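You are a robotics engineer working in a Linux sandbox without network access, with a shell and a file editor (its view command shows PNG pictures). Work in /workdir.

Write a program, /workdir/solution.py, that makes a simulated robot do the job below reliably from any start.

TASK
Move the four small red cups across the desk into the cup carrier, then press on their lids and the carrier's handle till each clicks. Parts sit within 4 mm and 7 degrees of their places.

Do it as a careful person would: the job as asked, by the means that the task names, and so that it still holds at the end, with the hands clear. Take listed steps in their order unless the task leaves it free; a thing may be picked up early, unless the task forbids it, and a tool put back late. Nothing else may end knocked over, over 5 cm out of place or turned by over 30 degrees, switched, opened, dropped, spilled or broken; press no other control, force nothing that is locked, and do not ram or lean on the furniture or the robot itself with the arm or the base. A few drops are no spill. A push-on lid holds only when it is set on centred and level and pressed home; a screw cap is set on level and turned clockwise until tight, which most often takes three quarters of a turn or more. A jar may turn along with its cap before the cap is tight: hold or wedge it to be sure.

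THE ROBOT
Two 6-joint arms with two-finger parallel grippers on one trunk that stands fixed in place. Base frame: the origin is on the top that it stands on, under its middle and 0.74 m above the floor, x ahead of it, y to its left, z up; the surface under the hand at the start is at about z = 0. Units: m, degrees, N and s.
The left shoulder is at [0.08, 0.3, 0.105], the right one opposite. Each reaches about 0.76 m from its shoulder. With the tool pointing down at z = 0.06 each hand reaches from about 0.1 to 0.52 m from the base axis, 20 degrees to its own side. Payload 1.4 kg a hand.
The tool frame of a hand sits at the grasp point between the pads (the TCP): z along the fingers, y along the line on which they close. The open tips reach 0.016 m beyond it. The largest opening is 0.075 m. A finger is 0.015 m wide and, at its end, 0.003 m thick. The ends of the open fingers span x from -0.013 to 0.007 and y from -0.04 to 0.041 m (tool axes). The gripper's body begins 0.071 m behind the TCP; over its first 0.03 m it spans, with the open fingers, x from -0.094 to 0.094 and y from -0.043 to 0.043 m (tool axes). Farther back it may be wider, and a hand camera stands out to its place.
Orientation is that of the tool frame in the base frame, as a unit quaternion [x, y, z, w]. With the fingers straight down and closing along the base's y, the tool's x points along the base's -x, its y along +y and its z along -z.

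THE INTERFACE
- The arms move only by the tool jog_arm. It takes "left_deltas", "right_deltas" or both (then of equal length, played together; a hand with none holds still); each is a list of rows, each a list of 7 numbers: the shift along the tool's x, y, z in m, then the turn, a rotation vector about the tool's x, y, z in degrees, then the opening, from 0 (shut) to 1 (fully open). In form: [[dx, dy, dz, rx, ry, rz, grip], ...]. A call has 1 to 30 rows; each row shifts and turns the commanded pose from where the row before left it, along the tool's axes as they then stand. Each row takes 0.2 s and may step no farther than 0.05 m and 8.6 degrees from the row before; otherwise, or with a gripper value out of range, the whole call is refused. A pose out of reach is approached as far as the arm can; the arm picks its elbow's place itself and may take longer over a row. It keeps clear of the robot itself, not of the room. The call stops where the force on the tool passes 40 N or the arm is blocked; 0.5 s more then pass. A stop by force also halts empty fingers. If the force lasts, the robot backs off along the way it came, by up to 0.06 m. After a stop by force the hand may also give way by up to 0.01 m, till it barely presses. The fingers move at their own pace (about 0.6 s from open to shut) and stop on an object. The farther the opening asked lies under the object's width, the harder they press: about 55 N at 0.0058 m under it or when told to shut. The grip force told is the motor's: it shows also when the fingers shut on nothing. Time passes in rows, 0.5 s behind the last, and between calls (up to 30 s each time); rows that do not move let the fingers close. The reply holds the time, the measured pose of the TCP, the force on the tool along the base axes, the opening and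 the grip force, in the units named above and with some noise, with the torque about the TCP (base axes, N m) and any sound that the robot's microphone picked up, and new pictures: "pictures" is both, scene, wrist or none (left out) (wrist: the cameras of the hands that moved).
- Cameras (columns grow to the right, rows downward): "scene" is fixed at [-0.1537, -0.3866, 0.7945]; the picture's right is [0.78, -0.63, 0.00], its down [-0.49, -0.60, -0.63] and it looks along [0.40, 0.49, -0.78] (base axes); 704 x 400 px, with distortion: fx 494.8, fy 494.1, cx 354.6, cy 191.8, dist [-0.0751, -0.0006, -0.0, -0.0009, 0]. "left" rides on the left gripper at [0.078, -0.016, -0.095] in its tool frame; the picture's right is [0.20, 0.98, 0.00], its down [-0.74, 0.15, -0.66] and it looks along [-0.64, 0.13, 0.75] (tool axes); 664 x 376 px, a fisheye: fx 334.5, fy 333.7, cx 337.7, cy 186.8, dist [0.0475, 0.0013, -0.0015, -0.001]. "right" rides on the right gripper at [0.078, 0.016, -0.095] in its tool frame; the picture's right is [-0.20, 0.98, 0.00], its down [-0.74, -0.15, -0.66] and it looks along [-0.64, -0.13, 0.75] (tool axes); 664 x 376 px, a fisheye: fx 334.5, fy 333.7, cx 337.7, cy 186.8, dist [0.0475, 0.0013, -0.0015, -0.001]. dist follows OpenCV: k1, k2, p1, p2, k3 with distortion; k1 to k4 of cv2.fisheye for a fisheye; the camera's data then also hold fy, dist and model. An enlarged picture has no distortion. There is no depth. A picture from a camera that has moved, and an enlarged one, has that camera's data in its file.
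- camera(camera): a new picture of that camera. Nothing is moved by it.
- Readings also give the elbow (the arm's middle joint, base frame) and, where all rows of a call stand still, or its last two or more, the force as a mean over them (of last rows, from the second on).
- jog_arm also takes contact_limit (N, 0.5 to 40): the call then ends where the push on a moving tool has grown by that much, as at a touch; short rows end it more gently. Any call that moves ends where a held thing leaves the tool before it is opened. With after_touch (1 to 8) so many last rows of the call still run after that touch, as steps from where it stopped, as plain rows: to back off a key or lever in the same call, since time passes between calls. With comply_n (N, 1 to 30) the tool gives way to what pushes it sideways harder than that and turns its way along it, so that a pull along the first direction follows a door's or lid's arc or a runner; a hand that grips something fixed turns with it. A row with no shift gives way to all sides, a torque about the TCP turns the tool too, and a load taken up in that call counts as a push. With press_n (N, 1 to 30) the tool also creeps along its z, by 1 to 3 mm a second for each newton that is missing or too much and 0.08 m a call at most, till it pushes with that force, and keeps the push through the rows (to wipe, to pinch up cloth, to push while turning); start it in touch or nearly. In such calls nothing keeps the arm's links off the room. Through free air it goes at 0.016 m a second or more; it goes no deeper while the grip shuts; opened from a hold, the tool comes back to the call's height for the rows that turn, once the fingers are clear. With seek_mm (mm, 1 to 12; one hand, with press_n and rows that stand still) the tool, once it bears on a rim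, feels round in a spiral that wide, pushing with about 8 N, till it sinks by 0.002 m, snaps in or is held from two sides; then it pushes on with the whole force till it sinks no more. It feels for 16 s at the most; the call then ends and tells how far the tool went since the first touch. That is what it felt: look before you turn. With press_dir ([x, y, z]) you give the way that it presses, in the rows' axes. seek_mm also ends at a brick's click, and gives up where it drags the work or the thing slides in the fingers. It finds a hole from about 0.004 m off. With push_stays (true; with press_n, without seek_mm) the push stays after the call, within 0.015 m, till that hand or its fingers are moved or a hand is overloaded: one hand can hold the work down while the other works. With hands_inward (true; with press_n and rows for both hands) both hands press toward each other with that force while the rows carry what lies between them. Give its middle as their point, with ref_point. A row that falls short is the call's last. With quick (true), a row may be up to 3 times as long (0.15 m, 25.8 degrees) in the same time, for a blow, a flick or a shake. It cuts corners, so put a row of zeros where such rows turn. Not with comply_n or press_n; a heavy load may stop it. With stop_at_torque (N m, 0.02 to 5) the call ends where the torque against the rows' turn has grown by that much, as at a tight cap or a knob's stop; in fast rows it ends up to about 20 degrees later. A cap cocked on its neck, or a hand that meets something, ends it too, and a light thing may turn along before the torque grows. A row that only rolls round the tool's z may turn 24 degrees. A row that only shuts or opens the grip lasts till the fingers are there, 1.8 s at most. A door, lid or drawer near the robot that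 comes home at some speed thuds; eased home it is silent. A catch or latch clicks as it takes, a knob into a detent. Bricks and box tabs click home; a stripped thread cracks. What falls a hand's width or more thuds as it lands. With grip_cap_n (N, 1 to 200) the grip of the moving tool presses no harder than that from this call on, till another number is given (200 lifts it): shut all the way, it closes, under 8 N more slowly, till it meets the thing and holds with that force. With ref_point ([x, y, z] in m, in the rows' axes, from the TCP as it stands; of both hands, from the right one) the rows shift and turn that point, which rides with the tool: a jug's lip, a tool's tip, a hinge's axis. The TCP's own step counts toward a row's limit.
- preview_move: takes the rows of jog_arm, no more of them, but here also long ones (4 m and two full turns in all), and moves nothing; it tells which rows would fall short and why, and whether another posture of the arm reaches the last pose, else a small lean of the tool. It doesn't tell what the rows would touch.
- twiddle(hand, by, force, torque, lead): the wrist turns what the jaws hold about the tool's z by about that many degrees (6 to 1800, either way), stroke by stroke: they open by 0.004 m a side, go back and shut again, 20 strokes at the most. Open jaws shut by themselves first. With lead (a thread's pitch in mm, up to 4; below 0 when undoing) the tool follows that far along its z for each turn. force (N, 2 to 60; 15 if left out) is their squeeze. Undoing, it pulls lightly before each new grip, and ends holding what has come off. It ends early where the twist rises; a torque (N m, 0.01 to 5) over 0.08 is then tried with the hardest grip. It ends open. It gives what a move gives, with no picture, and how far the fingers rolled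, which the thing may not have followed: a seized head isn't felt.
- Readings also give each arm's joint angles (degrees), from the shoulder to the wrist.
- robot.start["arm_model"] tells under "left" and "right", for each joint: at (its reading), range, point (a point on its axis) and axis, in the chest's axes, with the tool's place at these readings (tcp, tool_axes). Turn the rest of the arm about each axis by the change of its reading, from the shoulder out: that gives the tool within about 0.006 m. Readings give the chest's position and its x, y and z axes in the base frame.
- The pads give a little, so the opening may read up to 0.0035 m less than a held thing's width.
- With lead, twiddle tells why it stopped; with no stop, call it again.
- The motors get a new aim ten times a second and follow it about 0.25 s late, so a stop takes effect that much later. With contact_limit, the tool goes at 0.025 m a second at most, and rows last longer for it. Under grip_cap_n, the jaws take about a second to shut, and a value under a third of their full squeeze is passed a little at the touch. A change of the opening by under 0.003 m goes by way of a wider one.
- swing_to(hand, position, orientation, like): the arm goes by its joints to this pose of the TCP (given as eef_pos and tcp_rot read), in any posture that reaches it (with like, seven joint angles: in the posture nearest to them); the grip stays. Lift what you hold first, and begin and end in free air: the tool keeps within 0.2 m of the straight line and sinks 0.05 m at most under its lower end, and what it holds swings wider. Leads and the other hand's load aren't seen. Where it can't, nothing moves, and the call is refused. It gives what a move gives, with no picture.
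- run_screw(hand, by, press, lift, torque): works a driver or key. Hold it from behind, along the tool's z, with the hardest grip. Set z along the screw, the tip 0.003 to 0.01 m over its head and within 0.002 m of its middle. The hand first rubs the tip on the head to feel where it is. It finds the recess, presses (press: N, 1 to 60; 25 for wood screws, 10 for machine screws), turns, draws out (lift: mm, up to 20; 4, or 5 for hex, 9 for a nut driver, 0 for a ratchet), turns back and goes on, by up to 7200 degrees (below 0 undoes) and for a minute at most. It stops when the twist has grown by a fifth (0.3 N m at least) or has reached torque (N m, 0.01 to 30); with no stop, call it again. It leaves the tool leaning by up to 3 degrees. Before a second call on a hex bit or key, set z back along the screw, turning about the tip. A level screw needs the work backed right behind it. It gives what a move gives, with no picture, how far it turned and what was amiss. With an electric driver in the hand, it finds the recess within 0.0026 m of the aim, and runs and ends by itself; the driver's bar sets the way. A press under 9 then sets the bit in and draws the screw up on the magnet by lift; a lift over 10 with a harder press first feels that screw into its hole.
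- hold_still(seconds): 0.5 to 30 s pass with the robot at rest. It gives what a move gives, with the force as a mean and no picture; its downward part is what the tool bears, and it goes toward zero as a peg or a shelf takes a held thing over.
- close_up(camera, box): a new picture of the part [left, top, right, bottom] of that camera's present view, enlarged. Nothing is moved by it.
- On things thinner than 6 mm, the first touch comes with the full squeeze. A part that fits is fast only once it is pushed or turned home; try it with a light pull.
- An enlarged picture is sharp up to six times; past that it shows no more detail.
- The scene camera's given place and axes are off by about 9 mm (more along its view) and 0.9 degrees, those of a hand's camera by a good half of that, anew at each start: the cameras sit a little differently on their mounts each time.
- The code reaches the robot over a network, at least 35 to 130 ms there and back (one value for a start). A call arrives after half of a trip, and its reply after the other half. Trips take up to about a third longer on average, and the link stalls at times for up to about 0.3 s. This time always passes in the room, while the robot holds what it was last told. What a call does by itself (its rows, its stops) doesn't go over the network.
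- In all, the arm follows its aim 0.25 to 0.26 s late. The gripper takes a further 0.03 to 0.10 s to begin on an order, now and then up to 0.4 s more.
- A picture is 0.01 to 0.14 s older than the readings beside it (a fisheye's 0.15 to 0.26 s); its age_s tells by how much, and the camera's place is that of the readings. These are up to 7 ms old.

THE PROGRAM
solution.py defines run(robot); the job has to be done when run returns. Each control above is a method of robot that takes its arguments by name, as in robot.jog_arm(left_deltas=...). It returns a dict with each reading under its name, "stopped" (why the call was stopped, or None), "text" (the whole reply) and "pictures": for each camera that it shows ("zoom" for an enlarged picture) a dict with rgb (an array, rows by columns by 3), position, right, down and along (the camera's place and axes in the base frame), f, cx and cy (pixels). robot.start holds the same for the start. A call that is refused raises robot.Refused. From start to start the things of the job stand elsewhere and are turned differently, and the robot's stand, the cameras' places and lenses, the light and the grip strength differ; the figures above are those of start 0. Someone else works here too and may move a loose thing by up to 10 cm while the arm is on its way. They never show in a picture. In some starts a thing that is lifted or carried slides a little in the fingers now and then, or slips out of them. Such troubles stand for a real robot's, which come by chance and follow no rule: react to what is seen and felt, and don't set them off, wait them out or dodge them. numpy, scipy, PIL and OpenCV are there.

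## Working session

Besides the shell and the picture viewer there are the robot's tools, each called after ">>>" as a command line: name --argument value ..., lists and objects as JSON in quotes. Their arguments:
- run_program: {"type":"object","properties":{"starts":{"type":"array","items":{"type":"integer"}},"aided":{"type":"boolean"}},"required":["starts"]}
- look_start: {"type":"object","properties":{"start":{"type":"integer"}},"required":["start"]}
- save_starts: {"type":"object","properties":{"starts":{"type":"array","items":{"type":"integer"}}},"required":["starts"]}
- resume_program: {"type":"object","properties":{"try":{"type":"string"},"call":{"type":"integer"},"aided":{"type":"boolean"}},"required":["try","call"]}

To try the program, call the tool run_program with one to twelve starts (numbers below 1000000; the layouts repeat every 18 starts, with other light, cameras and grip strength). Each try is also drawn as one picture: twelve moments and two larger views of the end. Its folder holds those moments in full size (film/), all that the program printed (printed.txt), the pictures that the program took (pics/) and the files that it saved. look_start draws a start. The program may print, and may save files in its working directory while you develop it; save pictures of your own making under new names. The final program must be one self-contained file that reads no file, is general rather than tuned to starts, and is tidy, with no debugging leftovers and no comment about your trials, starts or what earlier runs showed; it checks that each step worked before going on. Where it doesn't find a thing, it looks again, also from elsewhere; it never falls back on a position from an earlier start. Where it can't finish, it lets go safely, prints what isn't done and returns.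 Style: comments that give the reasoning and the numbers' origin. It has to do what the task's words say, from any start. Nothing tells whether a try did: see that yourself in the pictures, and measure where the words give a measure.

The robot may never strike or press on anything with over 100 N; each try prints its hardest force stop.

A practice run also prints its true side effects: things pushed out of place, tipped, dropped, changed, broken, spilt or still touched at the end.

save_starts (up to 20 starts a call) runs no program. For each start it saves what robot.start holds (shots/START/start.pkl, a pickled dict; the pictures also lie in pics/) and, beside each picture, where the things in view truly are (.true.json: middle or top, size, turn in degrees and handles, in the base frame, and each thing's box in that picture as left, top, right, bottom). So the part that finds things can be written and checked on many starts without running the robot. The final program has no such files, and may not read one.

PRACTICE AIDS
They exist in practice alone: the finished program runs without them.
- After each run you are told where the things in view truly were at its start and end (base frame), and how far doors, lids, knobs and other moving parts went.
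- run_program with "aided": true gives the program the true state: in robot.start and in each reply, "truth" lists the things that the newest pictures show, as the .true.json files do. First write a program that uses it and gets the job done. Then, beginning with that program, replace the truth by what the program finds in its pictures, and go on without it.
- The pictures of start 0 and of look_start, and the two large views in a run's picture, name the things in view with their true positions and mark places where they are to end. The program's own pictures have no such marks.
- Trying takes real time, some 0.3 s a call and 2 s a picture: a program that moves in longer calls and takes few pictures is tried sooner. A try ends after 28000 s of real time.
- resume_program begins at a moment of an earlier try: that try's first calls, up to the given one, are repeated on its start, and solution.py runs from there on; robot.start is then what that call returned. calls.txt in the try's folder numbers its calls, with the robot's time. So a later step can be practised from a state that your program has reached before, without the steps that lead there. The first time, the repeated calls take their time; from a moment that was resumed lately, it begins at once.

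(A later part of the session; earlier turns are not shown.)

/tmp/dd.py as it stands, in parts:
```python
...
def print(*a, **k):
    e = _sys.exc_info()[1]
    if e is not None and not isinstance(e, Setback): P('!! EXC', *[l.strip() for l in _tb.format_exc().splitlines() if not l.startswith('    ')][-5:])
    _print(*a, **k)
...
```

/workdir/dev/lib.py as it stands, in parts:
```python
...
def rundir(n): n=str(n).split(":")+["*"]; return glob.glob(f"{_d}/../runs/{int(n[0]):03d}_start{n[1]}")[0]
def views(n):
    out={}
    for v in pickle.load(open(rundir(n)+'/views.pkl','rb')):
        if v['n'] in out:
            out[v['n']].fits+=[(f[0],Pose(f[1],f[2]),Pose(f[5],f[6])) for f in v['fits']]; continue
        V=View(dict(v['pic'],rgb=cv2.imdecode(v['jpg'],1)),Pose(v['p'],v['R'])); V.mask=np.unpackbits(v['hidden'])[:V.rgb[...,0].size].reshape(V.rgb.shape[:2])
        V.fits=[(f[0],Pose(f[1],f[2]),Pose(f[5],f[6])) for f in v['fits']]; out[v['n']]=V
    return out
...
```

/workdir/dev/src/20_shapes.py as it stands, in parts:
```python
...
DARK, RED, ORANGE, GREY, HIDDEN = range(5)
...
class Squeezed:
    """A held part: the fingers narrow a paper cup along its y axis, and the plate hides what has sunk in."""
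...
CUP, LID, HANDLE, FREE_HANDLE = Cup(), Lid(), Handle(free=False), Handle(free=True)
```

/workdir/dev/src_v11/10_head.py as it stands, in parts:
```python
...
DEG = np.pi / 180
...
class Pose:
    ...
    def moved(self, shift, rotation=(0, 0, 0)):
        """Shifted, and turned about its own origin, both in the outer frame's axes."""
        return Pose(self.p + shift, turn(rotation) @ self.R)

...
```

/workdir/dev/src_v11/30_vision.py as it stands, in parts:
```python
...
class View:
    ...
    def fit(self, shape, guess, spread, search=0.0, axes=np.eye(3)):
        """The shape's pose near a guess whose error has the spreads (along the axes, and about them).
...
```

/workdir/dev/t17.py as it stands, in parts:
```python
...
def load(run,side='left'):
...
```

View /workdir/dev/a.png

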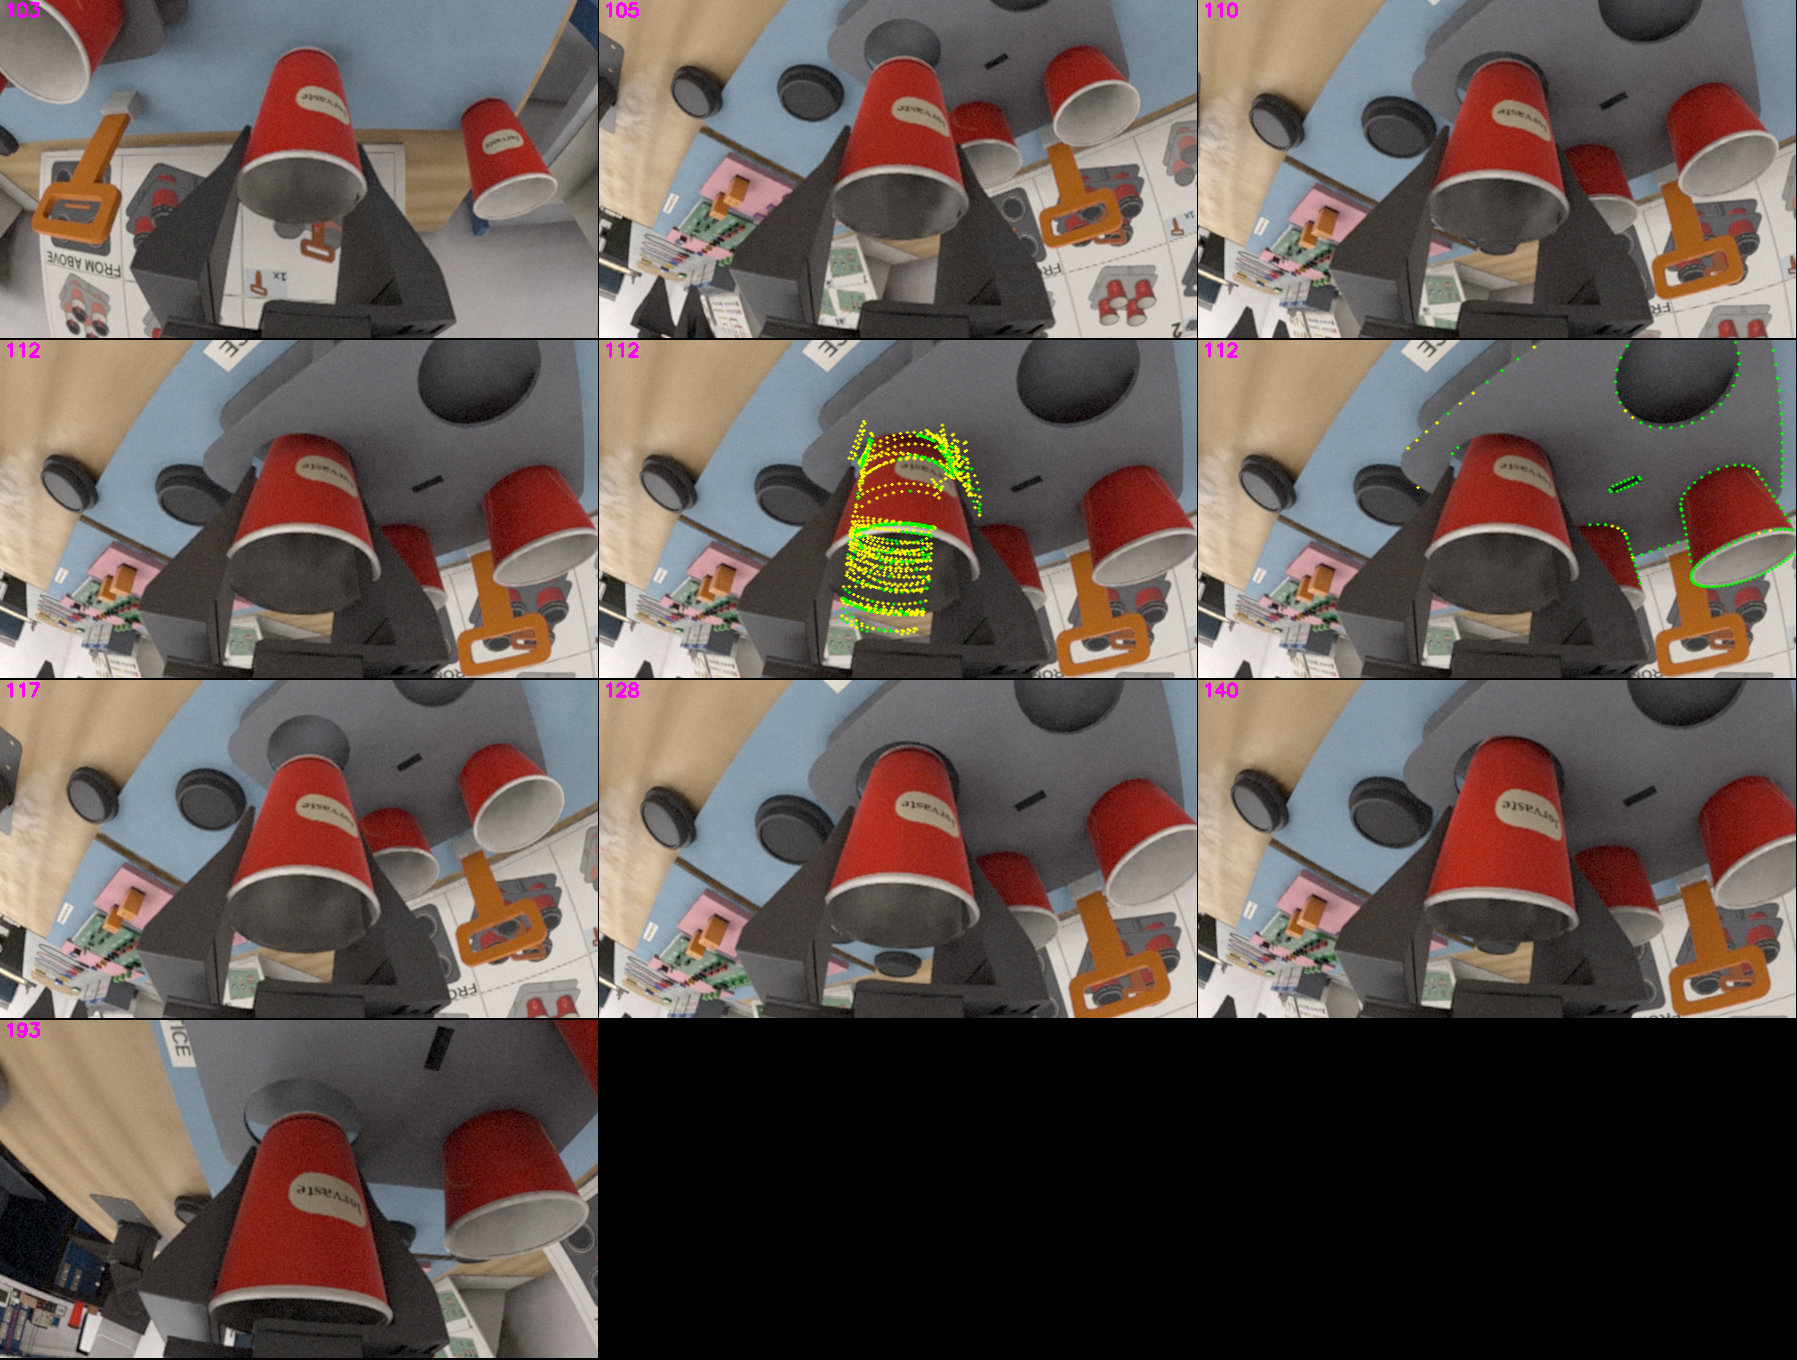

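```bash
cd /workdir/runs/040_start1142; grep -n '!!' log.txt | head -8; n=$(grep -n '!!' log.txt | head -1 | cut -d: -f1); sed -n "$((n-22)),$((n+110))p" log.txt | awk '/inspect/{k=$1; if(k==last){buf=$0; n++; next} else {if(n>0)print "   ..x" n buf; n=0; last=k; print; next}} {if(n>0)print "   ..x" n buf; n=0; print}' | cut -c1-190 | head -100
```

```text
388:!! the left hand has no way to [0.282 0.042 0.2  ] route<go
407:!! the handle did not go home put<work
425:!! the handle did not go home put<work
447:!! the handle did not go home put<work
465:!! the handle did not go home put<work
488:!! the handle did not go home put<work
507:!! the handle did not go home put<work
530:!! the handle did not go home put<work
#240 417.2 l move<settle n5 [325.4,8.2,112.2] F [4.3,-6.7,3.1] gap 61.4 26N  err [-0.7,-0.2,-0.3] rot [0.1,-0.1,-0.2] off [-0.7,-0.2,15.7]
   v241 track<align carrier [278.8,41.3,12.0] d [0.3,-0.3,-0.2] tilt [0.4,0.5] yaw -0.1 sup 0.69/0.48 seen 0.38 sd [0.2,0.2,0.1]
#242 419.3 l move<press n6 [325.8,8.5,97.7] F [-0.7,-0.8,2.8] gap 61.4 27N  heard: snap err [-0.3,0.4,1.5] rot [-0.1,0.1,-0.2] off [-0.3,0.4,1.5]
#243 420.3 l move<press n2 [325.9,8.5,97.6] F [-1.6,0.5,2.2] gap 61.4 26N  err [0.1,0.0,-0.1] rot [0.0,0.0,-0.0] off [-0.2,0.4,1.4]
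#244 421.7 l fingers<let_go n3 [326.0,8.6,96.9] F [-2.8,1.3,0.5] gap 75.1 0N 
#245 423.3 l move<let_go n5 [327.2,8.0,134.0] F [-6.6,5.8,-4.7] gap 75.1 0N  err [1.0,-0.3,-0.5] rot [-0.2,-0.2,0.1]
   v246 track<put carrier [278.5,41.9,11.9] d [-0.4,0.6,-0.1] tilt [0.2,0.2] yaw -0.1 sup 0.80/0.54 seen 0.40 sd [0.2,0.1,0.2]
   v246 sits<put lid [321.6,-1.2,85.3] d [-0.1,0.2,0.2] tilt [-0.1,0.2] yaw -0.1 sup 0.98/0.81 seen 1.00 sd [0.3,0.3,0.4]
#247 426.4 l move<go n9 [377.1,84.8,185.9] F [-8.5,5.8,-7.4] gap 75.1 0N  err [0.5,1.8,-0.8] rot [-0.3,0.3,0.1]
   v248 find<note handle [419.5,42.8,13.7] d [2.2,-2.2,-0.3] tilt [-0.2,-0.2] yaw 89.7 sup 0.95/0.73 seen 1.00 sd [0.5,0.4,0.7]
   v248 find<note handle [419.5,42.8,13.6] d [-4.5,2.8,3.6] tilt [-0.2,-0.2] yaw 89.6 sup 0.95/0.72 seen 1.00 sd [0.5,0.4,0.8]
#249 preview_move every row is in reach
#250 432.9 l move<go n18 [423.8,51.9,169.1] F [-7.9,4.7,-4.6] gap 75.1 0N  err [0.7,0.2,-0.2] rot [-4.1,-6.4,-0.1]
   v251 follow<take handle [418.2,42.1,12.9] d [-1.3,-0.7,-0.8] tilt [0.1,-0.3] yaw 90.1 sup 1.00/0.83 seen 0.81 sd [0.3,2.0,0.8]
#252 434.7 l move<settle n5 [420.2,50.7,150.3] F [0.5,-0.1,3.9] gap 75.1 0N  err [-0.4,1.0,1.4] rot [-0.1,0.1,0.1]
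   v253 follow<take handle [417.4,40.3,12.7] d [-0.8,-1.8,-0.2] tilt [-0.2,-0.4] yaw 89.8 sup 0.96/0.73 seen 1.00 sd [0.2,0.6,0.4]
#254 437.5 l move<settle n10 [421.0,49.7,88.9] F [-1.2,1.3,2.2] gap 75.1 0N  err [1.2,0.9,-0.3] rot [0.0,-0.1,-0.0]
   v255 follow<take handle [416.1,40.1,13.2] d [-1.3,-0.2,0.5] tilt [-0.2,-0.2] yaw 89.7 sup 0.94/0.65 seen 1.00 sd [0.1,0.4,0.3]
#256 443.4 l fingers<take n3 [420.3,48.8,84.0] F [-1.8,1.8,2.0] gap 6.3 36N grip_cap_n=6 
#257 444.6 l fingers<take n3 [420.2,48.9,84.0] F [0.8,-0.2,1.9] gap 6.1 54N grip_cap_n=45 
#258 446.2 l move<take n5 [420.6,48.9,109.6] F [-8.9,6.0,-4.4] gap 6.1 55N  err [0.1,-0.2,-2.3] rot [0.1,0.2,-0.2]
   v259 inspect<take held1.000 [415.5,39.6,39.2] d [1.4,0.4,5.7] tilt [-0.2,0.6] yaw 89.7 sup 0.97/0.69 seen 0.56 sd [0.4,0.1,0.8]
!! the left hand has no way to [0.282 0.042 0.2  ] route<go
#260 449.6 l recover<persist n4 [420.3,48.8,109.7] F [-9.7,6.9,-4.2] gap 6.1 54N 
#261 451.4 l move<recover n6 [416.0,52.2,144.9] F [-0.1,0.2,-3.9] gap 6.1 54N  err [-4.4,3.6,-3.9] rot [-2.1,-3.1,0.1]
   v262 track<recover carrier [276.8,41.2,11.3] d [-1.6,-0.7,-0.5] tilt [0.1,-0.4] yaw -0.6 sup 0.82/0.57 seen 0.66 sd [0.2,0.3,0.2]
#263 458.3 l move<go n28 [274.5,53.1,195.5] F [4.7,-4.2,2.7] gap 6.1 54N  err [-0.6,3.5,1.6] rot [-3.1,-2.3,-0.2]
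   v264 inspect<align held1.000 [278.7,41.0,125.4] d [-0.2,0.3,0.2] tilt [-2.6,-2.7] yaw 179.3 sup 0.97/0.74 seen 0.55 sd [0.3,0.1,0.7]
   v264 track<align carrier [277.7,43.1,11.1] d [0.9,1.9,-0.2] tilt [-0.5,0.6] yaw -0.3 sup 0.82/0.54 seen 0.59 sd [0.3,0.2,0.3]
#265 461.0 l move<settle n8 [277.7,54.1,151.4] F [-1.2,-2.0,3.1] gap 6.1 54N  err [-1.2,0.3,2.3] rot [0.0,0.0,-0.2]
   v266 inspect<align held1.000 [277.3,43.4,80.8] d [-0.1,-0.0,0.2] tilt [-0.5,0.3] yaw 179.6 sup 0.97/0.77 seen 0.55 sd [0.3,0.1,0.8]
   v266 track<align carrier [278.1,42.0,11.4] d [0.4,-1.1,0.3] tilt [-0.5,0.6] yaw -0.2 sup 0.83/0.50 seen 0.68 sd [0.2,0.1,0.1]
#267 463.1 l move<settle n5 [279.4,54.1,125.3] F [-0.7,-1.9,3.2] gap 6.1 54N  err [-0.0,1.4,-1.9] rot [0.3,-0.0,-0.1] off [0.0,1.8,24.1]
#268 464.5 l nudge<settle n4 [279.8,52.7,125.3] F [-0.6,-0.6,2.4] gap 6.1 54N  e 1.3 1.4 went [-0.1,0.1,-0.1,-0.3,-0.4,-0.1]
   v269 inspect<align held1.000 [278.8,42.1,54.6] d [-0.1,0.0,0.1] tilt [-0.6,0.6] yaw 179.7 sup 0.97/0.77 seen 0.55 sd [0.3,0.1,0.8]
   v269 track<align carrier [277.9,42.6,11.4] d [-0.3,0.6,-0.0] tilt [-0.5,0.6] yaw -0.3 sup 0.86/0.53 seen 0.68 sd [0.2,0.1,0.1]
#270 466.5 l move<enter n5 [279.2,54.1,119.4] F [3.1,-4.8,5.1] gap 6.1 54N  err [-0.1,0.8,6.1] rot [-0.2,0.0,0.0] off [-0.2,0.4,18.1]
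#271 467.9 l move<enter n4 [277.7,53.1,119.0] F [3.4,-2.6,10.3] gap 6.1 54N  err [-0.4,0.9,8.7] rot [-0.3,-0.1,-0.0] off [-0.4,0.4,17.7]
#272 469.5 l move<enter n5 [277.8,53.1,118.9] F [2.9,-2.6,12.0] gap 6.1 55N  err [-0.4,0.8,11.7] rot [-0.5,-0.3,-0.0] off [-0.1,0.0,17.7]
#273 471.3 l move<enter n6 [277.5,53.4,118.6] F [1.9,-1.4,14.1] gap 6.1 54N  err [-0.6,1.1,15.5] rot [-0.8,-0.6,-0.0] off [-0.0,-0.2,17.5]
#274 473.1 l move<enter n6 [277.6,53.2,118.5] F [2.9,-2.3,14.3] gap 6.1 54N  err [-0.5,0.9,16.4] rot [-1.0,-0.7,-0.0] off [0.2,-0.5,17.5]
!! the handle did not go home put<work
#275 474.4 l recover<persist n4 [277.7,53.1,118.5] F [2.6,-1.0,14.9] gap 6.1 54N 
#276 476.0 l move<recover n5 [276.8,54.8,146.2] F [-3.4,5.3,-4.2] gap 6.1 54N  err [-1.3,1.5,-2.8] rot [0.3,0.3,0.0] off [-1.5,1.0,45.2]
   v277 track<recover carrier [277.8,42.1,11.5] d [-0.1,-0.5,0.2] tilt [-0.5,0.6] yaw -0.3 sup 0.81/0.51 seen 0.68 sd [0.2,0.1,0.1]
#278 477.9 l move<go n5 [277.4,54.5,193.8] F [5.6,-1.7,1.9] gap 6.1 54N  err [-1.3,2.8,-0.0] rot [-2.6,-2.0,0.2]
   v279 inspect<align held1.000 [279.7,41.8,123.5] d [0.2,0.1,-0.3] tilt [-3.0,-1.3] yaw 180.0 sup 0.97/0.80 seen 0.55 sd [0.3,0.1,0.7]
   v279 track<align carrier [278.0,42.0,11.2] d [0.2,-0.2,-0.4] tilt [-0.6,0.6] yaw -0.2 sup 0.82/0.54 seen 0.59 sd [0.3,0.2,0.3]
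#280 480.6 l move<settle n8 [278.3,52.3,152.6] F [0.9,0.7,2.2] gap 6.1 54N  err [-0.1,0.3,3.5] rot [-0.3,0.0,0.2]
   v281 inspect<align held1.000 [278.5,42.1,82.5] d [-0.1,-0.0,0.3] tilt [-0.8,0.4] yaw -179.9 sup 0.97/0.82 seen 0.55 sd [0.3,0.1,0.7]
   v281 track<align carrier [278.2,41.6,11.8] d [0.2,-0.4,0.6] tilt [-0.6,0.6] yaw -0.3 sup 0.82/0.52 seen 0.68 sd [0.2,0.1,0.1]
#282 482.5 l move<settle n5 [277.9,52.5,126.7] F [4.8,-5.3,2.8] gap 6.1 54N  err [-0.9,0.7,-0.8] rot [0.2,0.1,0.3] off [-1.0,1.0,25.2]
   v283 inspect<align held1.000 [278.1,42.5,56.2] d [-0.1,-0.0,0.0] tilt [-0.4,0.7] yaw 180.0 sup 0.97/0.80 seen 0.55 sd [0.3,0.1,0.7]
   v283 track<align carrier [278.8,41.4,12.0] d [0.6,-0.1,0.2] tilt [-0.7,0.4] yaw -0.3 sup 0.85/0.52 seen 0.68 sd [0.2,0.1,0.1]
#284 484.5 l move<enter n5 [276.9,54.2,119.5] F [3.8,-3.4,6.5] gap 6.1 54N  err [-2.0,2.5,5.6] rot [0.1,-0.1,-0.6] off [-1.9,2.6,17.6]
#285 485.9 l move<enter n4 [276.9,53.8,119.1] F [1.0,-1.7,10.7] gap 6.1 54N  err [-1.9,2.2,8.2] rot [0.0,-0.2,-0.7] off [-1.7,2.1,17.2]
#286 487.4 l move<enter n5 [277.0,54.0,118.9] F [3.6,-1.4,11.7] gap 6.1 54N  err [-2.0,2.4,11.0] rot [-0.0,-0.3,-0.7] off [-1.7,2.2,17.1]
#287 489.2 l move<enter n6 [277.3,54.3,118.7] F [1.6,-2.6,14.2] gap 6.1 54N  err [-1.9,2.4,14.9] rot [-0.3,-0.6,-0.7] off [-1.3,1.7,17.0]
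#288 491.0 l move<enter n6 [277.1,54.5,118.5] F [-1.3,0.3,13.5] gap 6.1 54N  err [-2.2,2.6,15.9] rot [-0.6,-0.8,-0.7] off [-1.3,1.6,16.9]
!! the handle did not go home put<work
#289 492.4 l recover<persist n4 [277.2,54.4,118.5] F [-0.5,0.7,13.1] gap 6.1 55N 
#290 494.0 l move<recover n5 [275.9,55.5,146.1] F [-4.6,5.5,-4.2] gap 6.1 55N  err [-1.2,1.4,-3.5] rot [0.5,0.4,0.0] off [-3.0,3.1,44.5]
   v291 track<recover carrier [278.2,42.3,11.9] d [-0.7,0.9,-0.1] tilt [-0.5,0.6] yaw -0.2 sup 0.80/0.49 seen 0.68 sd [0.2,0.1,0.1]
#292 496.0 l move<go n5 [277.2,53.3,193.1] F [4.8,-3.1,2.7] gap 6.1 54N  err [0.1,1.7,-1.0] rot [-2.8,-2.5,0.1]
   v293 inspect<align held1.000 [280.4,40.4,123.4] d [0.2,0.1,-0.4] tilt [-3.3,-1.6] yaw 180.0 sup 0.99/0.82 seen 0.55 sd [0.3,0.1,0.7]
   v293 track<align carrier [278.1,42.0,11.6] d [-0.1,-0.3,-0.3] tilt [-0.5,0.6] yaw -0.2 sup 0.83/0.54 seen 0.59 sd [0.3,0.2,0.3]
#294 498.7 l move<settle n8 [272.1,53.7,152.4] F [1.2,0.9,2.1] gap 6.1 54N  err [-4.6,1.9,2.6] rot [0.2,0.4,-0.4]
#295 500.1 l nudge<settle n4 [275.9,51.0,148.4] F [2.4,-0.5,2.9] gap 6.1 54N  e 4.0 4.1 went [0.1,0.6,0.1,-1.1,0.5,0.0]
   v296 inspect<align held1.000 [276.5,41.7,78.0] d [-0.2,-0.1,0.4] tilt [-0.1,0.1] yaw 179.5 sup 0.97/0.82 seen 0.55 sd [0.3,0.1,0.7]
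   v296 track<align carrier [278.3,41.7,11.8] d [0.2,-0.3,0.2] tilt [-0.6,0.6] yaw -0.2 sup 0.81/0.52 seen 0.69 sd [0.2,0.1,0.1]
#297 502.3 l move<settle n5 [277.0,52.5,126.5] F [4.4,-7.1,3.3] gap 6.1 54N  err [-0.9,-0.1,-1.1] rot [0.4,0.1,-0.3] off [-2.9,0.4,24.9]
   v298 inspect<align held1.000 [276.1,42.1,56.1] d [-0.1,-0.1,0.0] tilt [-0.2,0.7] yaw 179.3 sup 0.96/0.77 seen 0.55 sd [0.4,0.1,0.7]
   v298 track<align carrier [278.9,41.4,12.1] d [0.6,-0.3,0.3] tilt [-0.6,0.5] yaw -0.1 sup 0.86/0.54 seen 0.69 sd [0.2,0.1,0.1]
#299 504.2 l nudge<settle n4 [278.8,52.3,126.1] F [3.7,-6.3,2.3] gap 6.1 54N  e 1.8 1.9 went [-0.3,-0.0,0.2,-0.4,-0.1,-0.2]
   v300 inspect<align held1.000 [278.0,42.0,55.8] d [0.0,0.0,0.1] tilt [-0.3,0.4] yaw 179.4 sup 0.97/0.78 seen 0.54 sd [0.3,0.1,0.8]
   v300 track<align carrier [278.7,41.8,12.0] d [-0.2,0.5,-0.1] tilt [-0.6,0.5] yaw -0.1 sup 0.84/0.52 seen 0.67 sd [0.2,0.1,0.1]
#301 506.4 l move<enter n5 [277.1,54.4,119.4] F [3.5,-4.6,6.6] gap 6.1 54N  err [-0.9,1.7,5.5] rot [-0.2,-0.3,-0.4] off [-2.4,1.5,17.6]
#302 507.8 l move<enter n4 [277.1,54.2,119.0] F [1.7,-2.1,10.1] gap 6.1 54N  err [-0.8,1.6,8.3] rot [-0.3,-0.1,-0.3] off [-2.5,1.1,17.3]
#303 509.4 l move<enter n5 [275.9,53.5,118.8] F [2.7,-1.8,12.8] gap 6.1 54N  err [-1.2,1.7,11.0] rot [-0.6,-0.4,-0.4] off [-2.5,0.8,17.1]
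#304 511.1 l move<enter n6 [275.8,53.6,118.6] F [2.6,-1.8,13.4] gap 6.1 54N  err [-1.2,1.8,14.9] rot [-0.9,-0.8,-0.2] off [-2.2,0.5,17.0]
#305 512.9 l move<enter n6 [275.7,53.6,118.5] F [0.5,1.2,13.5] gap 6.1 54N  err [-1.3,1.8,15.9] rot [-1.1,-0.9,-0.2] off [-2.0,0.3,17.0]
!! the handle did not go home put<work
#306 514.3 l recover<persist n4 [275.8,53.4,118.5] F [-0.2,1.3,12.7] gap 6.1 54N 
#307 515.9 l move<recover n5 [274.4,56.0,146.7] F [-3.0,6.0,-4.1] gap 6.1 54N  err [-1.9,2.2,-2.8] rot [0.2,0.2,0.0] off [-4.3,2.4,45.2]
   v308 track<recover carrier [277.9,41.6,11.7] d [-0.8,-0.2,-0.4] tilt [-0.4,0.6] yaw -0.3 sup 0.80/0.49 seen 0.68 sd [0.2,0.1,0.1]
#309 517.9 l move<go n5 [277.2,51.8,193.6] F [-2.4,4.8,-3.2] gap 6.1 54N  err [-1.5,2.6,-0.2] rot [-2.4,-1.9,0.2]
   v310 inspect<align held1.000 [279.5,39.2,123.5] d [0.2,0.1,-0.4] tilt [-2.9,-1.1] yaw 180.0 sup 0.99/0.78 seen 0.55 sd [0.3,0.1,0.7]
   v310 track<align carrier [277.6,41.8,11.4] d [-0.3,0.2,-0.3] tilt [-0.5,0.7] yaw -0.3 sup 0.83/0.51 seen 0.60 sd [0.3,0.2,0.3]
#311 520.6 l move<settle n8 [277.8,50.7,151.1] F [-0.1,1.2,1.8] gap 6.1 54N  err [-0.5,0.8,1.8] rot [-0.3,-0.0,0.2] off [-0.6,-1.4,49.8]
   v312 inspect<align held1.000 [277.6,40.8,80.6] d [-0.2,-0.0,0.3] tilt [-0.6,0.4] yaw 179.9 sup 0.97/0.82 seen 0.54 sd [0.3,0.1,0.7]
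   v312 track<align carrier [278.0,41.7,11.1] d [0.4,-0.1,-0.3] tilt [-0.4,0.7] yaw -0.3 sup 0.82/0.54 seen 0.69 sd [0.2,0.1,0.1]
#313 522.7 l move<settle n5 [279.9,50.0,127.6] F [-1.2,-0.7,2.3] gap 6.1 54N  err [0.2,-0.6,0.9] rot [0.0,-0.2,-0.2] off [0.5,-2.3,26.9]
   v314 inspect<align held1.000 [279.1,39.8,57.3] d [-0.0,0.0,0.2] tilt [-0.2,0.4] yaw 179.4 sup 0.97/0.82 seen 0.54 sd [0.3,0.1,0.7]
   v314 track<align carrier [279.1,41.2,11.7] d [1.1,-0.5,0.6] tilt [-0.5,0.5] yaw -0.2 sup 0.81/0.52 seen 0.68 sd [0.2,0.1,0.1]
#315 524.9 l move<enter n6 [278.1,51.8,119.5] F [3.4,-4.6,6.4] gap 6.1 55N  err [-2.1,1.6,6.2] rot [-0.1,-0.2,-0.4] off [-1.9,-0.4,18.2]
#316 526.3 l move<enter n4 [278.2,51.7,119.1] F [-0.1,-1.5,10.1] gap 6.1 54N  err [-2.0,1.5,8.8] rot [-0.2,-0.3,-0.4] off [-1.7,-0.6,17.8]
#317 527.9 l move<enter n5 [278.6,51.6,118.7] F [1.2,-1.9,13.5] gap 6.1 54N  err [-1.6,1.5,11.7] rot [-0.3,-0.3,-0.3] off [-1.3,-0.8,17.7]
#318 529.6 l move<enter n6 [278.3,51.8,118.5] F [2.9,-1.1,14.7] gap 6.1 54N  err [-1.8,1.7,15.3] rot [-0.7,-0.5,-0.3] off [-1.2,-1.1,17.4]
#319 531.4 l move<enter n6 [278.8,52.1,118.4] F [-0.5,0.0,14.0] gap 6.1 54N  err [-1.6,1.7,16.3] rot [-0.9,-0.7,-0.3] off [-0.8,-1.3,17.4]
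!! the handle did not go home put<work
```

```bash
cd /workdir/runs/040_start1142; grep -n -E 'carrier' log.txt | head -12 | cut -c1-170; cd /workdir/dev; python3 show.py 40:1142 0.9 3 $(grep -E 'find<find_carrier' ../runs/040_start1142/log.txt | head -1 | awk '{print substr($1,2)"r"}') 16r 18r 246r 264r 269r; cat src/30_vision.py
```

```text
11:   v13 find<find_carrier carrier [263.6,50.5,-1.3] d [3.6,-5.5,-11.3] tilt [1.9,2.7] yaw -3.3 sup 0.93/0.67 seen 0.79 sd [0.5,0.6,0.6]
14:   v18 wake<use carrier [263.8,50.4,-1.0] d [0.2,-0.1,0.3] tilt [1.9,2.8] yaw -3.4 sup 0.94/0.66 seen 0.79 sd [0.5,0.6,0.6]
15:   v18 wake<use carrier [275.9,36.7,10.4] d [6.1,0.5,0.4] tilt [-0.3,0.2] yaw -3.2 sup 0.92/0.64 seen 0.97 sd [0.3,0.2,0.3]
16:   v18 wake<use carrier [276.8,39.1,10.1] d [0.3,-0.1,0.1] tilt [-0.1,-0.2] yaw -1.2 sup 0.90/0.71 seen 0.94 sd [0.2,0.3,0.3]
17:   v18 wake<use carrier [275.3,40.4,9.1] d [-1.3,0.6,-0.9] tilt [0.2,0.1] yaw -0.7 sup 0.93/0.67 seen 0.79 sd [0.6,0.6,0.6]
18:   v18 wake<use carrier [276.3,43.9,6.3] d [-0.2,4.1,-3.7] tilt [0.4,-0.0] yaw -0.3 sup 0.88/0.70 seen 0.86 sd [0.5,0.7,0.6]
19:   v18 wake<use carrier [274.6,45.0,5.9] d [-1.5,3.2,-4.1] tilt [-0.1,0.1] yaw -0.2 sup 1.00/0.90 seen 0.02 sd [6.1,5.5,6.5]
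52:   v19 glance<survey carrier [267.0,46.4,26.4] d [-9.2,4.6,16.4] tilt [-0.2,-0.6] yaw 1.1 sup 0.88/0.58 seen 1.00 sd [3.2,2.8,4.5]
78:   v34 track<align carrier [277.2,41.9,12.1] d [1.0,0.0,2.1] tilt [-0.0,0.1] yaw -0.2 sup 1.00/0.80 seen 0.26 sd [0.4,0.3,0.5]
81:   v36 track<align carrier [277.9,40.7,12.2] d [0.7,-1.2,0.1] tilt [-0.1,0.1] yaw -0.0 sup 0.98/0.78 seen 0.30 sd [0.3,0.2,0.4]
84:   v38 track<align carrier [277.3,41.2,12.3] d [-0.6,0.5,0.0] tilt [-0.2,0.1] yaw -0.2 sup 1.00/0.80 seen 0.27 sd [0.3,0.3,0.4]
87:   v40 track<lower carrier [277.0,40.5,11.9] d [-0.3,-0.6,-0.4] tilt [-0.1,0.1] yaw -0.1 sup 1.00/0.81 seen 0.28 sd [0.3,0.2,0.3]
# -------------------------------------------------------------------------------------- vision

def camera_pose(picture):
    axes = np.array([picture['right'], picture['down'], picture['along']]).T
    return Pose(picture['position'], Rotation.from_matrix(axes).as_matrix())


class View:
    """A picture with its camera's pose, in which known shapes are searched for and measured."""

    def __init__(self, picture, pose):
        self.pose, self.lens, self.dist = pose, picture.get('model'), picture.get('dist')
        self.focal = np.array([picture['f'], picture.get('fy', picture['f'])])
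        self.centre = np.array([picture['cx'], picture['cy']])
        self.rgb = cv2.GaussianBlur(picture['rgb'].astype(np.float32), (0, 0), 0.8)
        r, g, b = cv2.split(self.rgb)
        most, least = np.maximum(np.maximum(r, g), b), np.minimum(np.minimum(r, g), b)
        # The cues are ratios, so that exposure drops out, scaled to change by about 1 across a good edge.
        self.cues = np.dstack([-np.log(most + 10) / 0.7, np.maximum(r - g, 0) / (r + g + 20) / 0.4,
                               np.clip(np.minimum(2 * (g - b), r - g - 0.7 * b) / (r + 20) / 0.25, 0, 1),
                               np.clip(1.6 - (most - least) / (most + 10) / 0.2, 0, 1), 0 * r])
        self.cues[[0, -1], :, HIDDEN] = self.cues[:, [0, -1], HIDDEN] = 1
        # The level from which a cue counts as that colour; black is half as bright as the brighter parts.
        self.least = {DARK: np.percentile(self.cues[::4, ::4, DARK], 25) + 1, RED: 0.8, ORANGE: 0.6, GREY: 0.6}

    def pixels(self, points):
        c = (points - self.pose.p) @ self.pose.R
        u = c[..., :2] / np.maximum(c[..., 2:], 1e-4)
        r2, k = (u * u).sum(-1, keepdims=True) + 1e-12, self.dist
        if self.lens == 'fisheye':
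            angle = np.arctan(np.sqrt(r2))
            u = u * angle / np.sqrt(r2) * np.polyval([*k[::-1], 1], angle * angle)
        elif self.lens:
            u = u * np.polyval([k[4], k[1], k[0], 1], np.minimum(r2, 2))
        return u * self.focal + self.centre

    def cues_at(self, points):
        rows, columns = self.rgb.shape[:2]
        u = np.clip(self.pixels(points) + 0.5, 0, (columns - 1, rows - 1)).astype(int)
        return self.cues[u[..., 1], u[..., 0]]

    def hide(self, points, margin=4, hidden=1):
        """Marks as hidden, or as shown again, the hull of these points and margin pixels round it."""
        points = points[(points - self.pose.p) @ self.pose.R[:, 2] > 0.01]
        if len(points) > 2:
            hull = cv2.convexHull(np.clip(self.pixels(points), -4000, 4000).astype(np.int32))
            mask = np.zeros(self.rgb.shape[:2], np.uint8)
            cv2.fillConvexPoly(mask, hull, 1)
            cv2.polylines(mask, [hull], True, 1, 2 * margin + 1)
            self.cues[mask > 0, HIDDEN] = hidden

    def outline(self, shape, pose):
        points, normals, cues = visible(shape, pose.inverse()(self.pose.p))
        return pose(points), normals @ pose.R.T, cues

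    def contrast(self, points, normals, cues, reach):
        """How well (0..1) the picture changes as it should across each point, and whether it shows."""
        inner, outer = self.cues_at(points - reach * normals), self.cues_at(points + reach * normals)
        drop = inner - outer
        drop[..., GREY] = inner[..., GREY] * np.minimum(4 * np.abs(drop[..., DARK]) + drop[..., GREY], 1)
        value = np.clip(drop[..., np.arange(len(cues)), cues], 0, 1)
        return value, inner[..., HIDDEN] + outer[..., HIDDEN] == 0

    def match(self, shape, pose, shifts, reach):
        """A score (0..1) for each shift of the shape; what is hidden counts as a poor match."""
        outline = self.outline(shape, pose)
        points, normals, cues = (column[::max(1, len(column) // 50)] for column in outline)
        value, shown = self.contrast(points + shifts[:, None], normals, cues, reach)
        return np.where(shown, value, 0.25).mean(1)

    def edges(self, points, normals, cues, width):
        """For each point: pixels to the best edge within width, pixels per metre, found, shown."""
        at = self.pixels(points)
        along = unit(self.pixels(points + 1e-4 * np.cross(normals, points - self.pose.p)) - at)
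        across = along[:, ::-1] * (1, -1)
        scale = ((self.pixels(points + 1e-5 * normals) - at) * across).sum(1) / 1e-5
        across, scale = across * np.sign(scale)[:, None], np.maximum(np.abs(scale), 1)
        offsets = np.arange(-width - 1, width + 1.01, 0.5)
        path = (at[:, None] + offsets[:, None] * across[:, None]).astype(np.float32)
        profile = sum(cv2.remap(self.rgb, path + side * along[:, None].astype(np.float32), None,
                                cv2.INTER_LINEAR, borderMode=cv2.BORDER_REPLICATE) for side in (-1, 0, 1)) / 3
        slope = length(profile[:, 2:] - profile[:, :-2])
        before, here, after = slope[:, :-2], slope[:, 1:-1], slope[:, 2:]
        offsets, step = offsets[2:-2], normals / scale[:, None]
        # Colours are read just beyond an edge's blur of under 2 pixels. Orange in the shade is faint, and is
        # washed out by its background for twice as far.
        reach = np.where(cues == ORANGE, 3.4, 1.8)[:, None]
        value, shown = self.contrast(points + offsets[:, None, None] * step, step, cues, reach)
        peaks = here * (here >= before) * (here > after) * (here > 2) * ((value > 0.12) & shown).T
        best = np.arange(len(at)), np.argmax(peaks * np.exp(-0.5 * (offsets / width) ** 2), 1)
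        # A parabola through the three samples round the peak places the edge between pixels.
        fraction = 0.25 * (before - after)[best] / np.minimum((before - 2 * here + after)[best], -1e-9)
        found = peaks[best] > 0
        return np.where(found, offsets[best[1]] + fraction, 0), scale, found, shown[len(offsets) // 2]

    def fit(self, shape, guess, spread, search=0.0, axes=np.eye(3)):
        """The shape's pose near a guess whose error has the spreads (along the axes, and about them).

        The result also tells the share of the visible outline that lies on edges (support), how closely
        it does (merit), the share of the outline that is visible (seen) and the spreads that are left.
        """
        spread, pose = np.asarray(spread, float), guess
        if search:
            sight = unit(guess.p + shape.height / 2 * Z - self.pose.p)
            side = unit(np.cross(sight, X + Y + Z))
            steps = np.linspace(-search, search, 19)
            shifts = grid(steps, steps, steps[1::4]) @ np.array([side, np.cross(sight, side), sight])
            score = self.match(shape, guess, shifts, max(search / 9, 0.001))
            pose = guess.moved(shifts[np.argmax(score - 0.01 * length(shifts @ axes / spread[:3]) ** 2)])
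        # Edges are sought in an ever narrower band of pixels; those far from the rest lose their weight.
        for width in (7, 5, 3, 2, 2):
            points, normals, cues = self.outline(shape, pose)
            offset, scale, found, shown = self.edges(points, normals, cues, width)
            slopes = scale[:, None] * np.c_[normals @ axes, np.cross(points - pose.p, normals) @ axes] * spread
            drift = np.r_[(pose.p - guess.p) @ axes, turn_vector(pose.R @ guess.R.T) @ axes] / spread
            change = np.zeros(6)
            for softness in (0.6, 0.4, 0.25, 0.25):
                weight = found / (1 + ((offset - slopes @ change) / (softness * width)) ** 2) ** 2
                normal = slopes.T @ (slopes * weight[:, None]) + np.eye(6)
                change = np.linalg.solve(normal, slopes.T @ (weight * offset) - drift)
            pose = pose.moved(*(change * spread).reshape(2, 3) @ axes.T)
        pose.support = (found & shown & (np.abs(offset - slopes @ change) < 1)).sum() / max(shown.sum(), 1)
        pose.merit = weight.sum() / max(shown.sum(), 1)
        pose.seen, pose.spread = shown.mean(), spread * np.sqrt(np.diag(np.linalg.inv(normal)))
        return pose

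    def coloured(self, shape, pose):
        """Whether the shape's own colour lies just within its outline."""
        points, normals, cues = self.outline(shape, pose)
        inner = self.cues_at((points - 0.003 * normals)[cues == shape.cue])
        levels = inner[inner[:, HIDDEN] == 0, shape.cue]
        return len(levels) > 5 and np.percentile(levels, 75) > self.least[shape.cue]

    def find(self, shape, area, z, yaws=(0,), strict=1.0):
        """All things of this shape that stand in the area (x, x, y, y) at about height z, best first."""
        # The outline changes little within a tile of 0.064 m, so one of them is slid over each tile.
        shifts = grid(*[np.arange(-0.03, 0.031, 0.004)] * 2, (0,))
        hits = []
        for tile in grid(*(np.arange(low + 0.03, high + 0.03, 0.064) for low, high in (area[:2], area[2:])), (z,)):
            cues = self.cues_at(tile + shifts + 0.6 * shape.height * Z)
            if not (cues[cues[:, HIDDEN] == 0, shape.cue] > self.least[shape.cue]).any():
                continue
            for yaw in yaws:
                pose = Pose(tile, turn(yaw * Z))
                score = self.match(shape, pose, shifts, 0.004)
                hits.append((score.max(), pose.moved(shifts[np.argmax(score)])))
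        tried, things = [], []
        for score, pose in sorted(hits, key=lambda hit: -hit[0])[:24]:
            if score < 0.42 or any(length((pose.p - p)[:2]) < 0.02 for p in tried):
                continue
            tried.append(pose.p)
            pose = self.fit(shape, pose, (0.01, 0.01, 0.008, shape.lean, shape.lean, 0.1), 0.008)
            # What is so far off that it cannot be placed to 6 mm cannot be told from other things either.
            if (pose.support > strict * shape.support and pose.seen > 0.45 and pose.spread[:2].max() < 0.006
                    and self.coloured(shape, pose)
                    and all(length((pose.p - other.p)[:2]) > 1.5 * shape.radius for other in things)):
                things.append(pose)
        return things
```

View /workdir/dev/a.png

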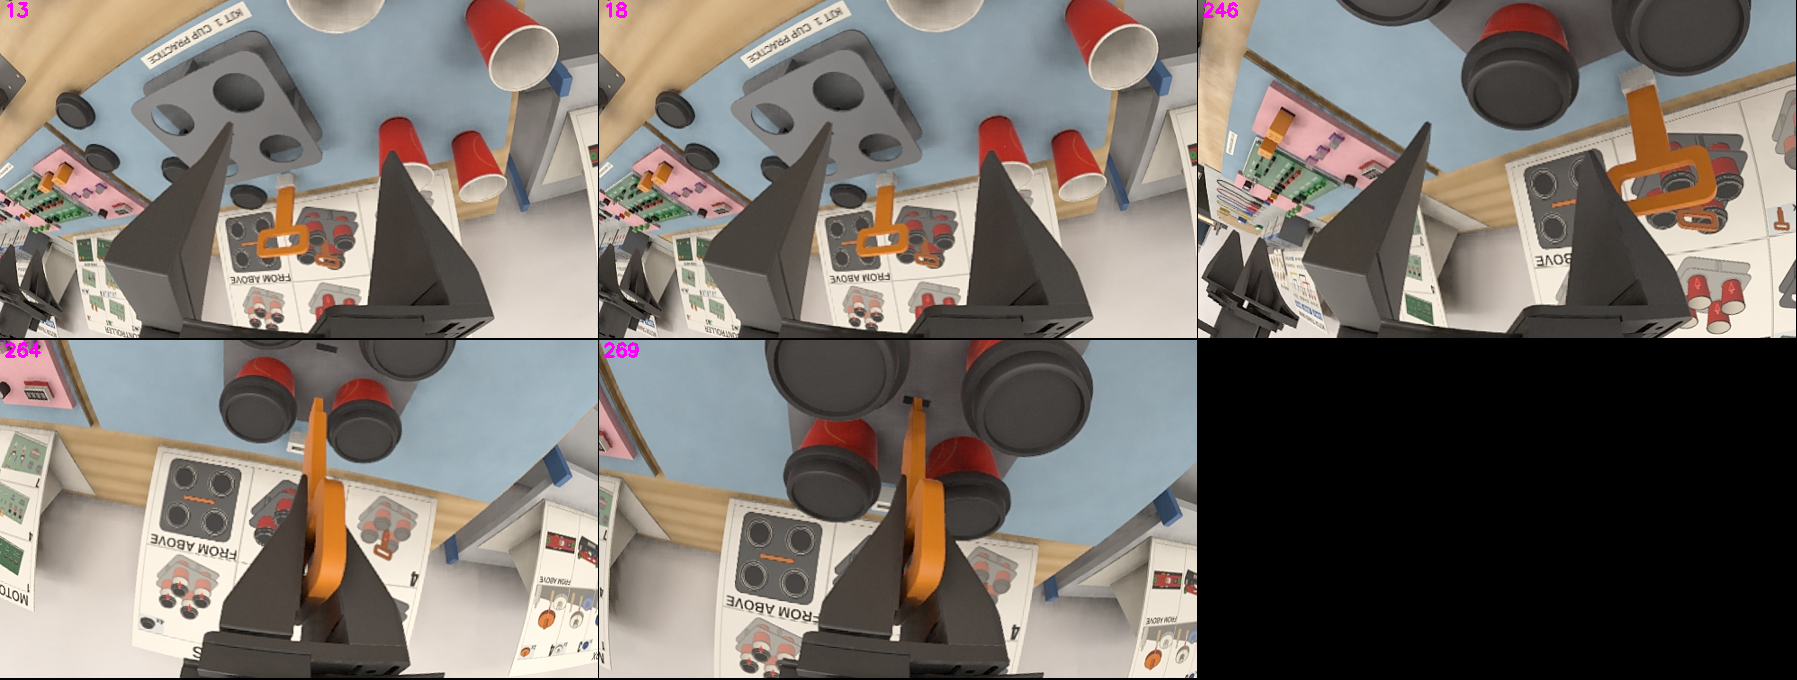

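```bash
cd /workdir/dev; cat > t45.py <<'E'
from lib import *
import sys
V=views('40:1055')
calls=pickle.load(open(rundir('40:1055')+'/calls.pkl','rb'))[1]
for n in (103,105,110,112,117,120,125,128,131,136,140,148,153,160,179,185):
    v=V[n]; v.cues[...,HIDDEN]=np.maximum(v.cues[...,HIDDEN],0)
    D=[d for d in pickle.load(open(rundir('40:1055')+'/views.pkl','rb')) if d['n']==n] if 0 else None
    v.cues[...,HIDDEN]=v.mask
    gap=[c[2]['left_finger_gap'] for c in calls[:n] if 'left_finger_gap' in c[2]][-1]
    F=[f for f in v.fits if f[0]=='Squeezed']; guess=F[0][2]; best=F[-1][1]
    out=[]
    for w in (0.28+12.7*gap,0.9,0.95,1.0):
        m=Squeezed(CUP,gap,{110:.009,112:.0305,140:.009}.get(n,0)); m.scale=np.array([1,w,1])
        fits=[v.fit(m,g.moved(s*Z),(0.003,0.002,0.003,0.04,0.06,0.02),0.008,g.R) for g in (guess,best) for s in (-0.008,0,0.008)]
        f=max(fits,key=lambda f:f.merit*(f.seen>0.2)); out.append('w%.2f %.2f/%.2f z%.0f t%.0f'%(w,f.support,f.merit,f.p[2]*1e3,np.arccos(f.R[2,2])/DEG))
    print(n,'gap %.1f'%(gap*1e3),' | '.join(out))
E
python3 t45.py
```

```text
103 gap 48.9 w0.90 0.86/0.56 z36 t1 | w0.90 0.87/0.54 z36 t1 | w0.95 0.75/0.52 z34 t1 | w1.00 0.56/0.42 z36 t1
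105 gap 48.4 w0.89 0.83/0.55 z84 t2 | w0.90 0.82/0.58 z84 t2 | w0.95 0.86/0.52 z83 t2 | w1.00 0.65/0.37 z83 t2
110 gap 48.3 w0.89 0.93/0.57 z45 t1 | w0.90 0.89/0.59 z45 t1 | w0.95 0.77/0.47 z43 t0 | w1.00 0.77/0.44 z41 t1
112 gap 44.7 w0.85 0.77/0.61 z31 t7 | w0.90 0.73/0.57 z30 t8 | w0.95 0.65/0.52 z30 t7 | w1.00 0.70/0.44 z30 t8
117 gap 44.9 w0.85 0.83/0.58 z91 t5 | w0.90 0.71/0.53 z79 t1 | w0.95 0.70/0.46 z79 t1 | w1.00 0.64/0.45 z76 t1
120 gap 44.9 w0.85 0.78/0.53 z58 t1 | w0.90 0.73/0.52 z50 t3 | w0.95 0.85/0.48 z45 t5 | w1.00 0.67/0.39 z45 t6
125 gap 44.9 w0.85 0.80/0.47 z49 t6 | w0.90 0.79/0.57 z41 t6 | w0.95 0.65/0.46 z40 t9 | w1.00 0.61/0.44 z41 t9
128 gap 44.9 w0.85 0.82/0.51 z48 t3 | w0.90 0.82/0.56 z40 t5 | w0.95 0.74/0.42 z39 t6 | w1.00 0.62/0.36 z39 t7
131 gap 44.9 w0.85 0.85/0.49 z48 t4 | w0.90 0.57/0.39 z47 t4 | w0.95 0.53/0.34 z47 t4 | w1.00 0.46/0.28 z46 t3
136 gap 44.9 w0.85 0.70/0.43 z52 t2 | w0.90 0.76/0.49 z48 t3 | w0.95 0.80/0.42 z42 t6 | w1.00 0.53/0.29 z42 t7
140 gap 44.9 w0.85 0.71/0.45 z48 t2 | w0.90 0.71/0.51 z39 t5 | w0.95 0.52/0.42 z41 t1 | w1.00 0.45/0.32 z34 t3
148 gap 44.9 w0.85 0.65/0.42 z57 t0 | w0.90 0.86/0.52 z52 t4 | w0.95 0.62/0.33 z51 t2 | w1.00 0.53/0.36 z51 t2
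153 gap 44.9 w0.85 0.61/0.45 z63 t2 | w0.90 0.77/0.57 z50 t4 | w0.95 0.65/0.42 z50 t4 | w1.00 0.53/0.33 z49 t3
160 gap 44.9 w0.85 0.64/0.45 z53 t1 | w0.90 0.92/0.59 z53 t1 | w0.95 0.66/0.42 z52 t1 | w1.00 0.64/0.40 z52 t2
179 gap 44.8 w0.85 0.62/0.45 z68 t11 | w0.90 0.81/0.57 z51 t3 | w0.95 0.70/0.48 z50 t3 | w1.00 0.50/0.29 z52 t3
185 gap 44.2 w0.84 0.80/0.46 z59 t1 | w0.90 0.93/0.55 z59 t2 | w0.95 0.72/0.54 z58 t2 | w1.00 0.57/0.32 z63 t4
```

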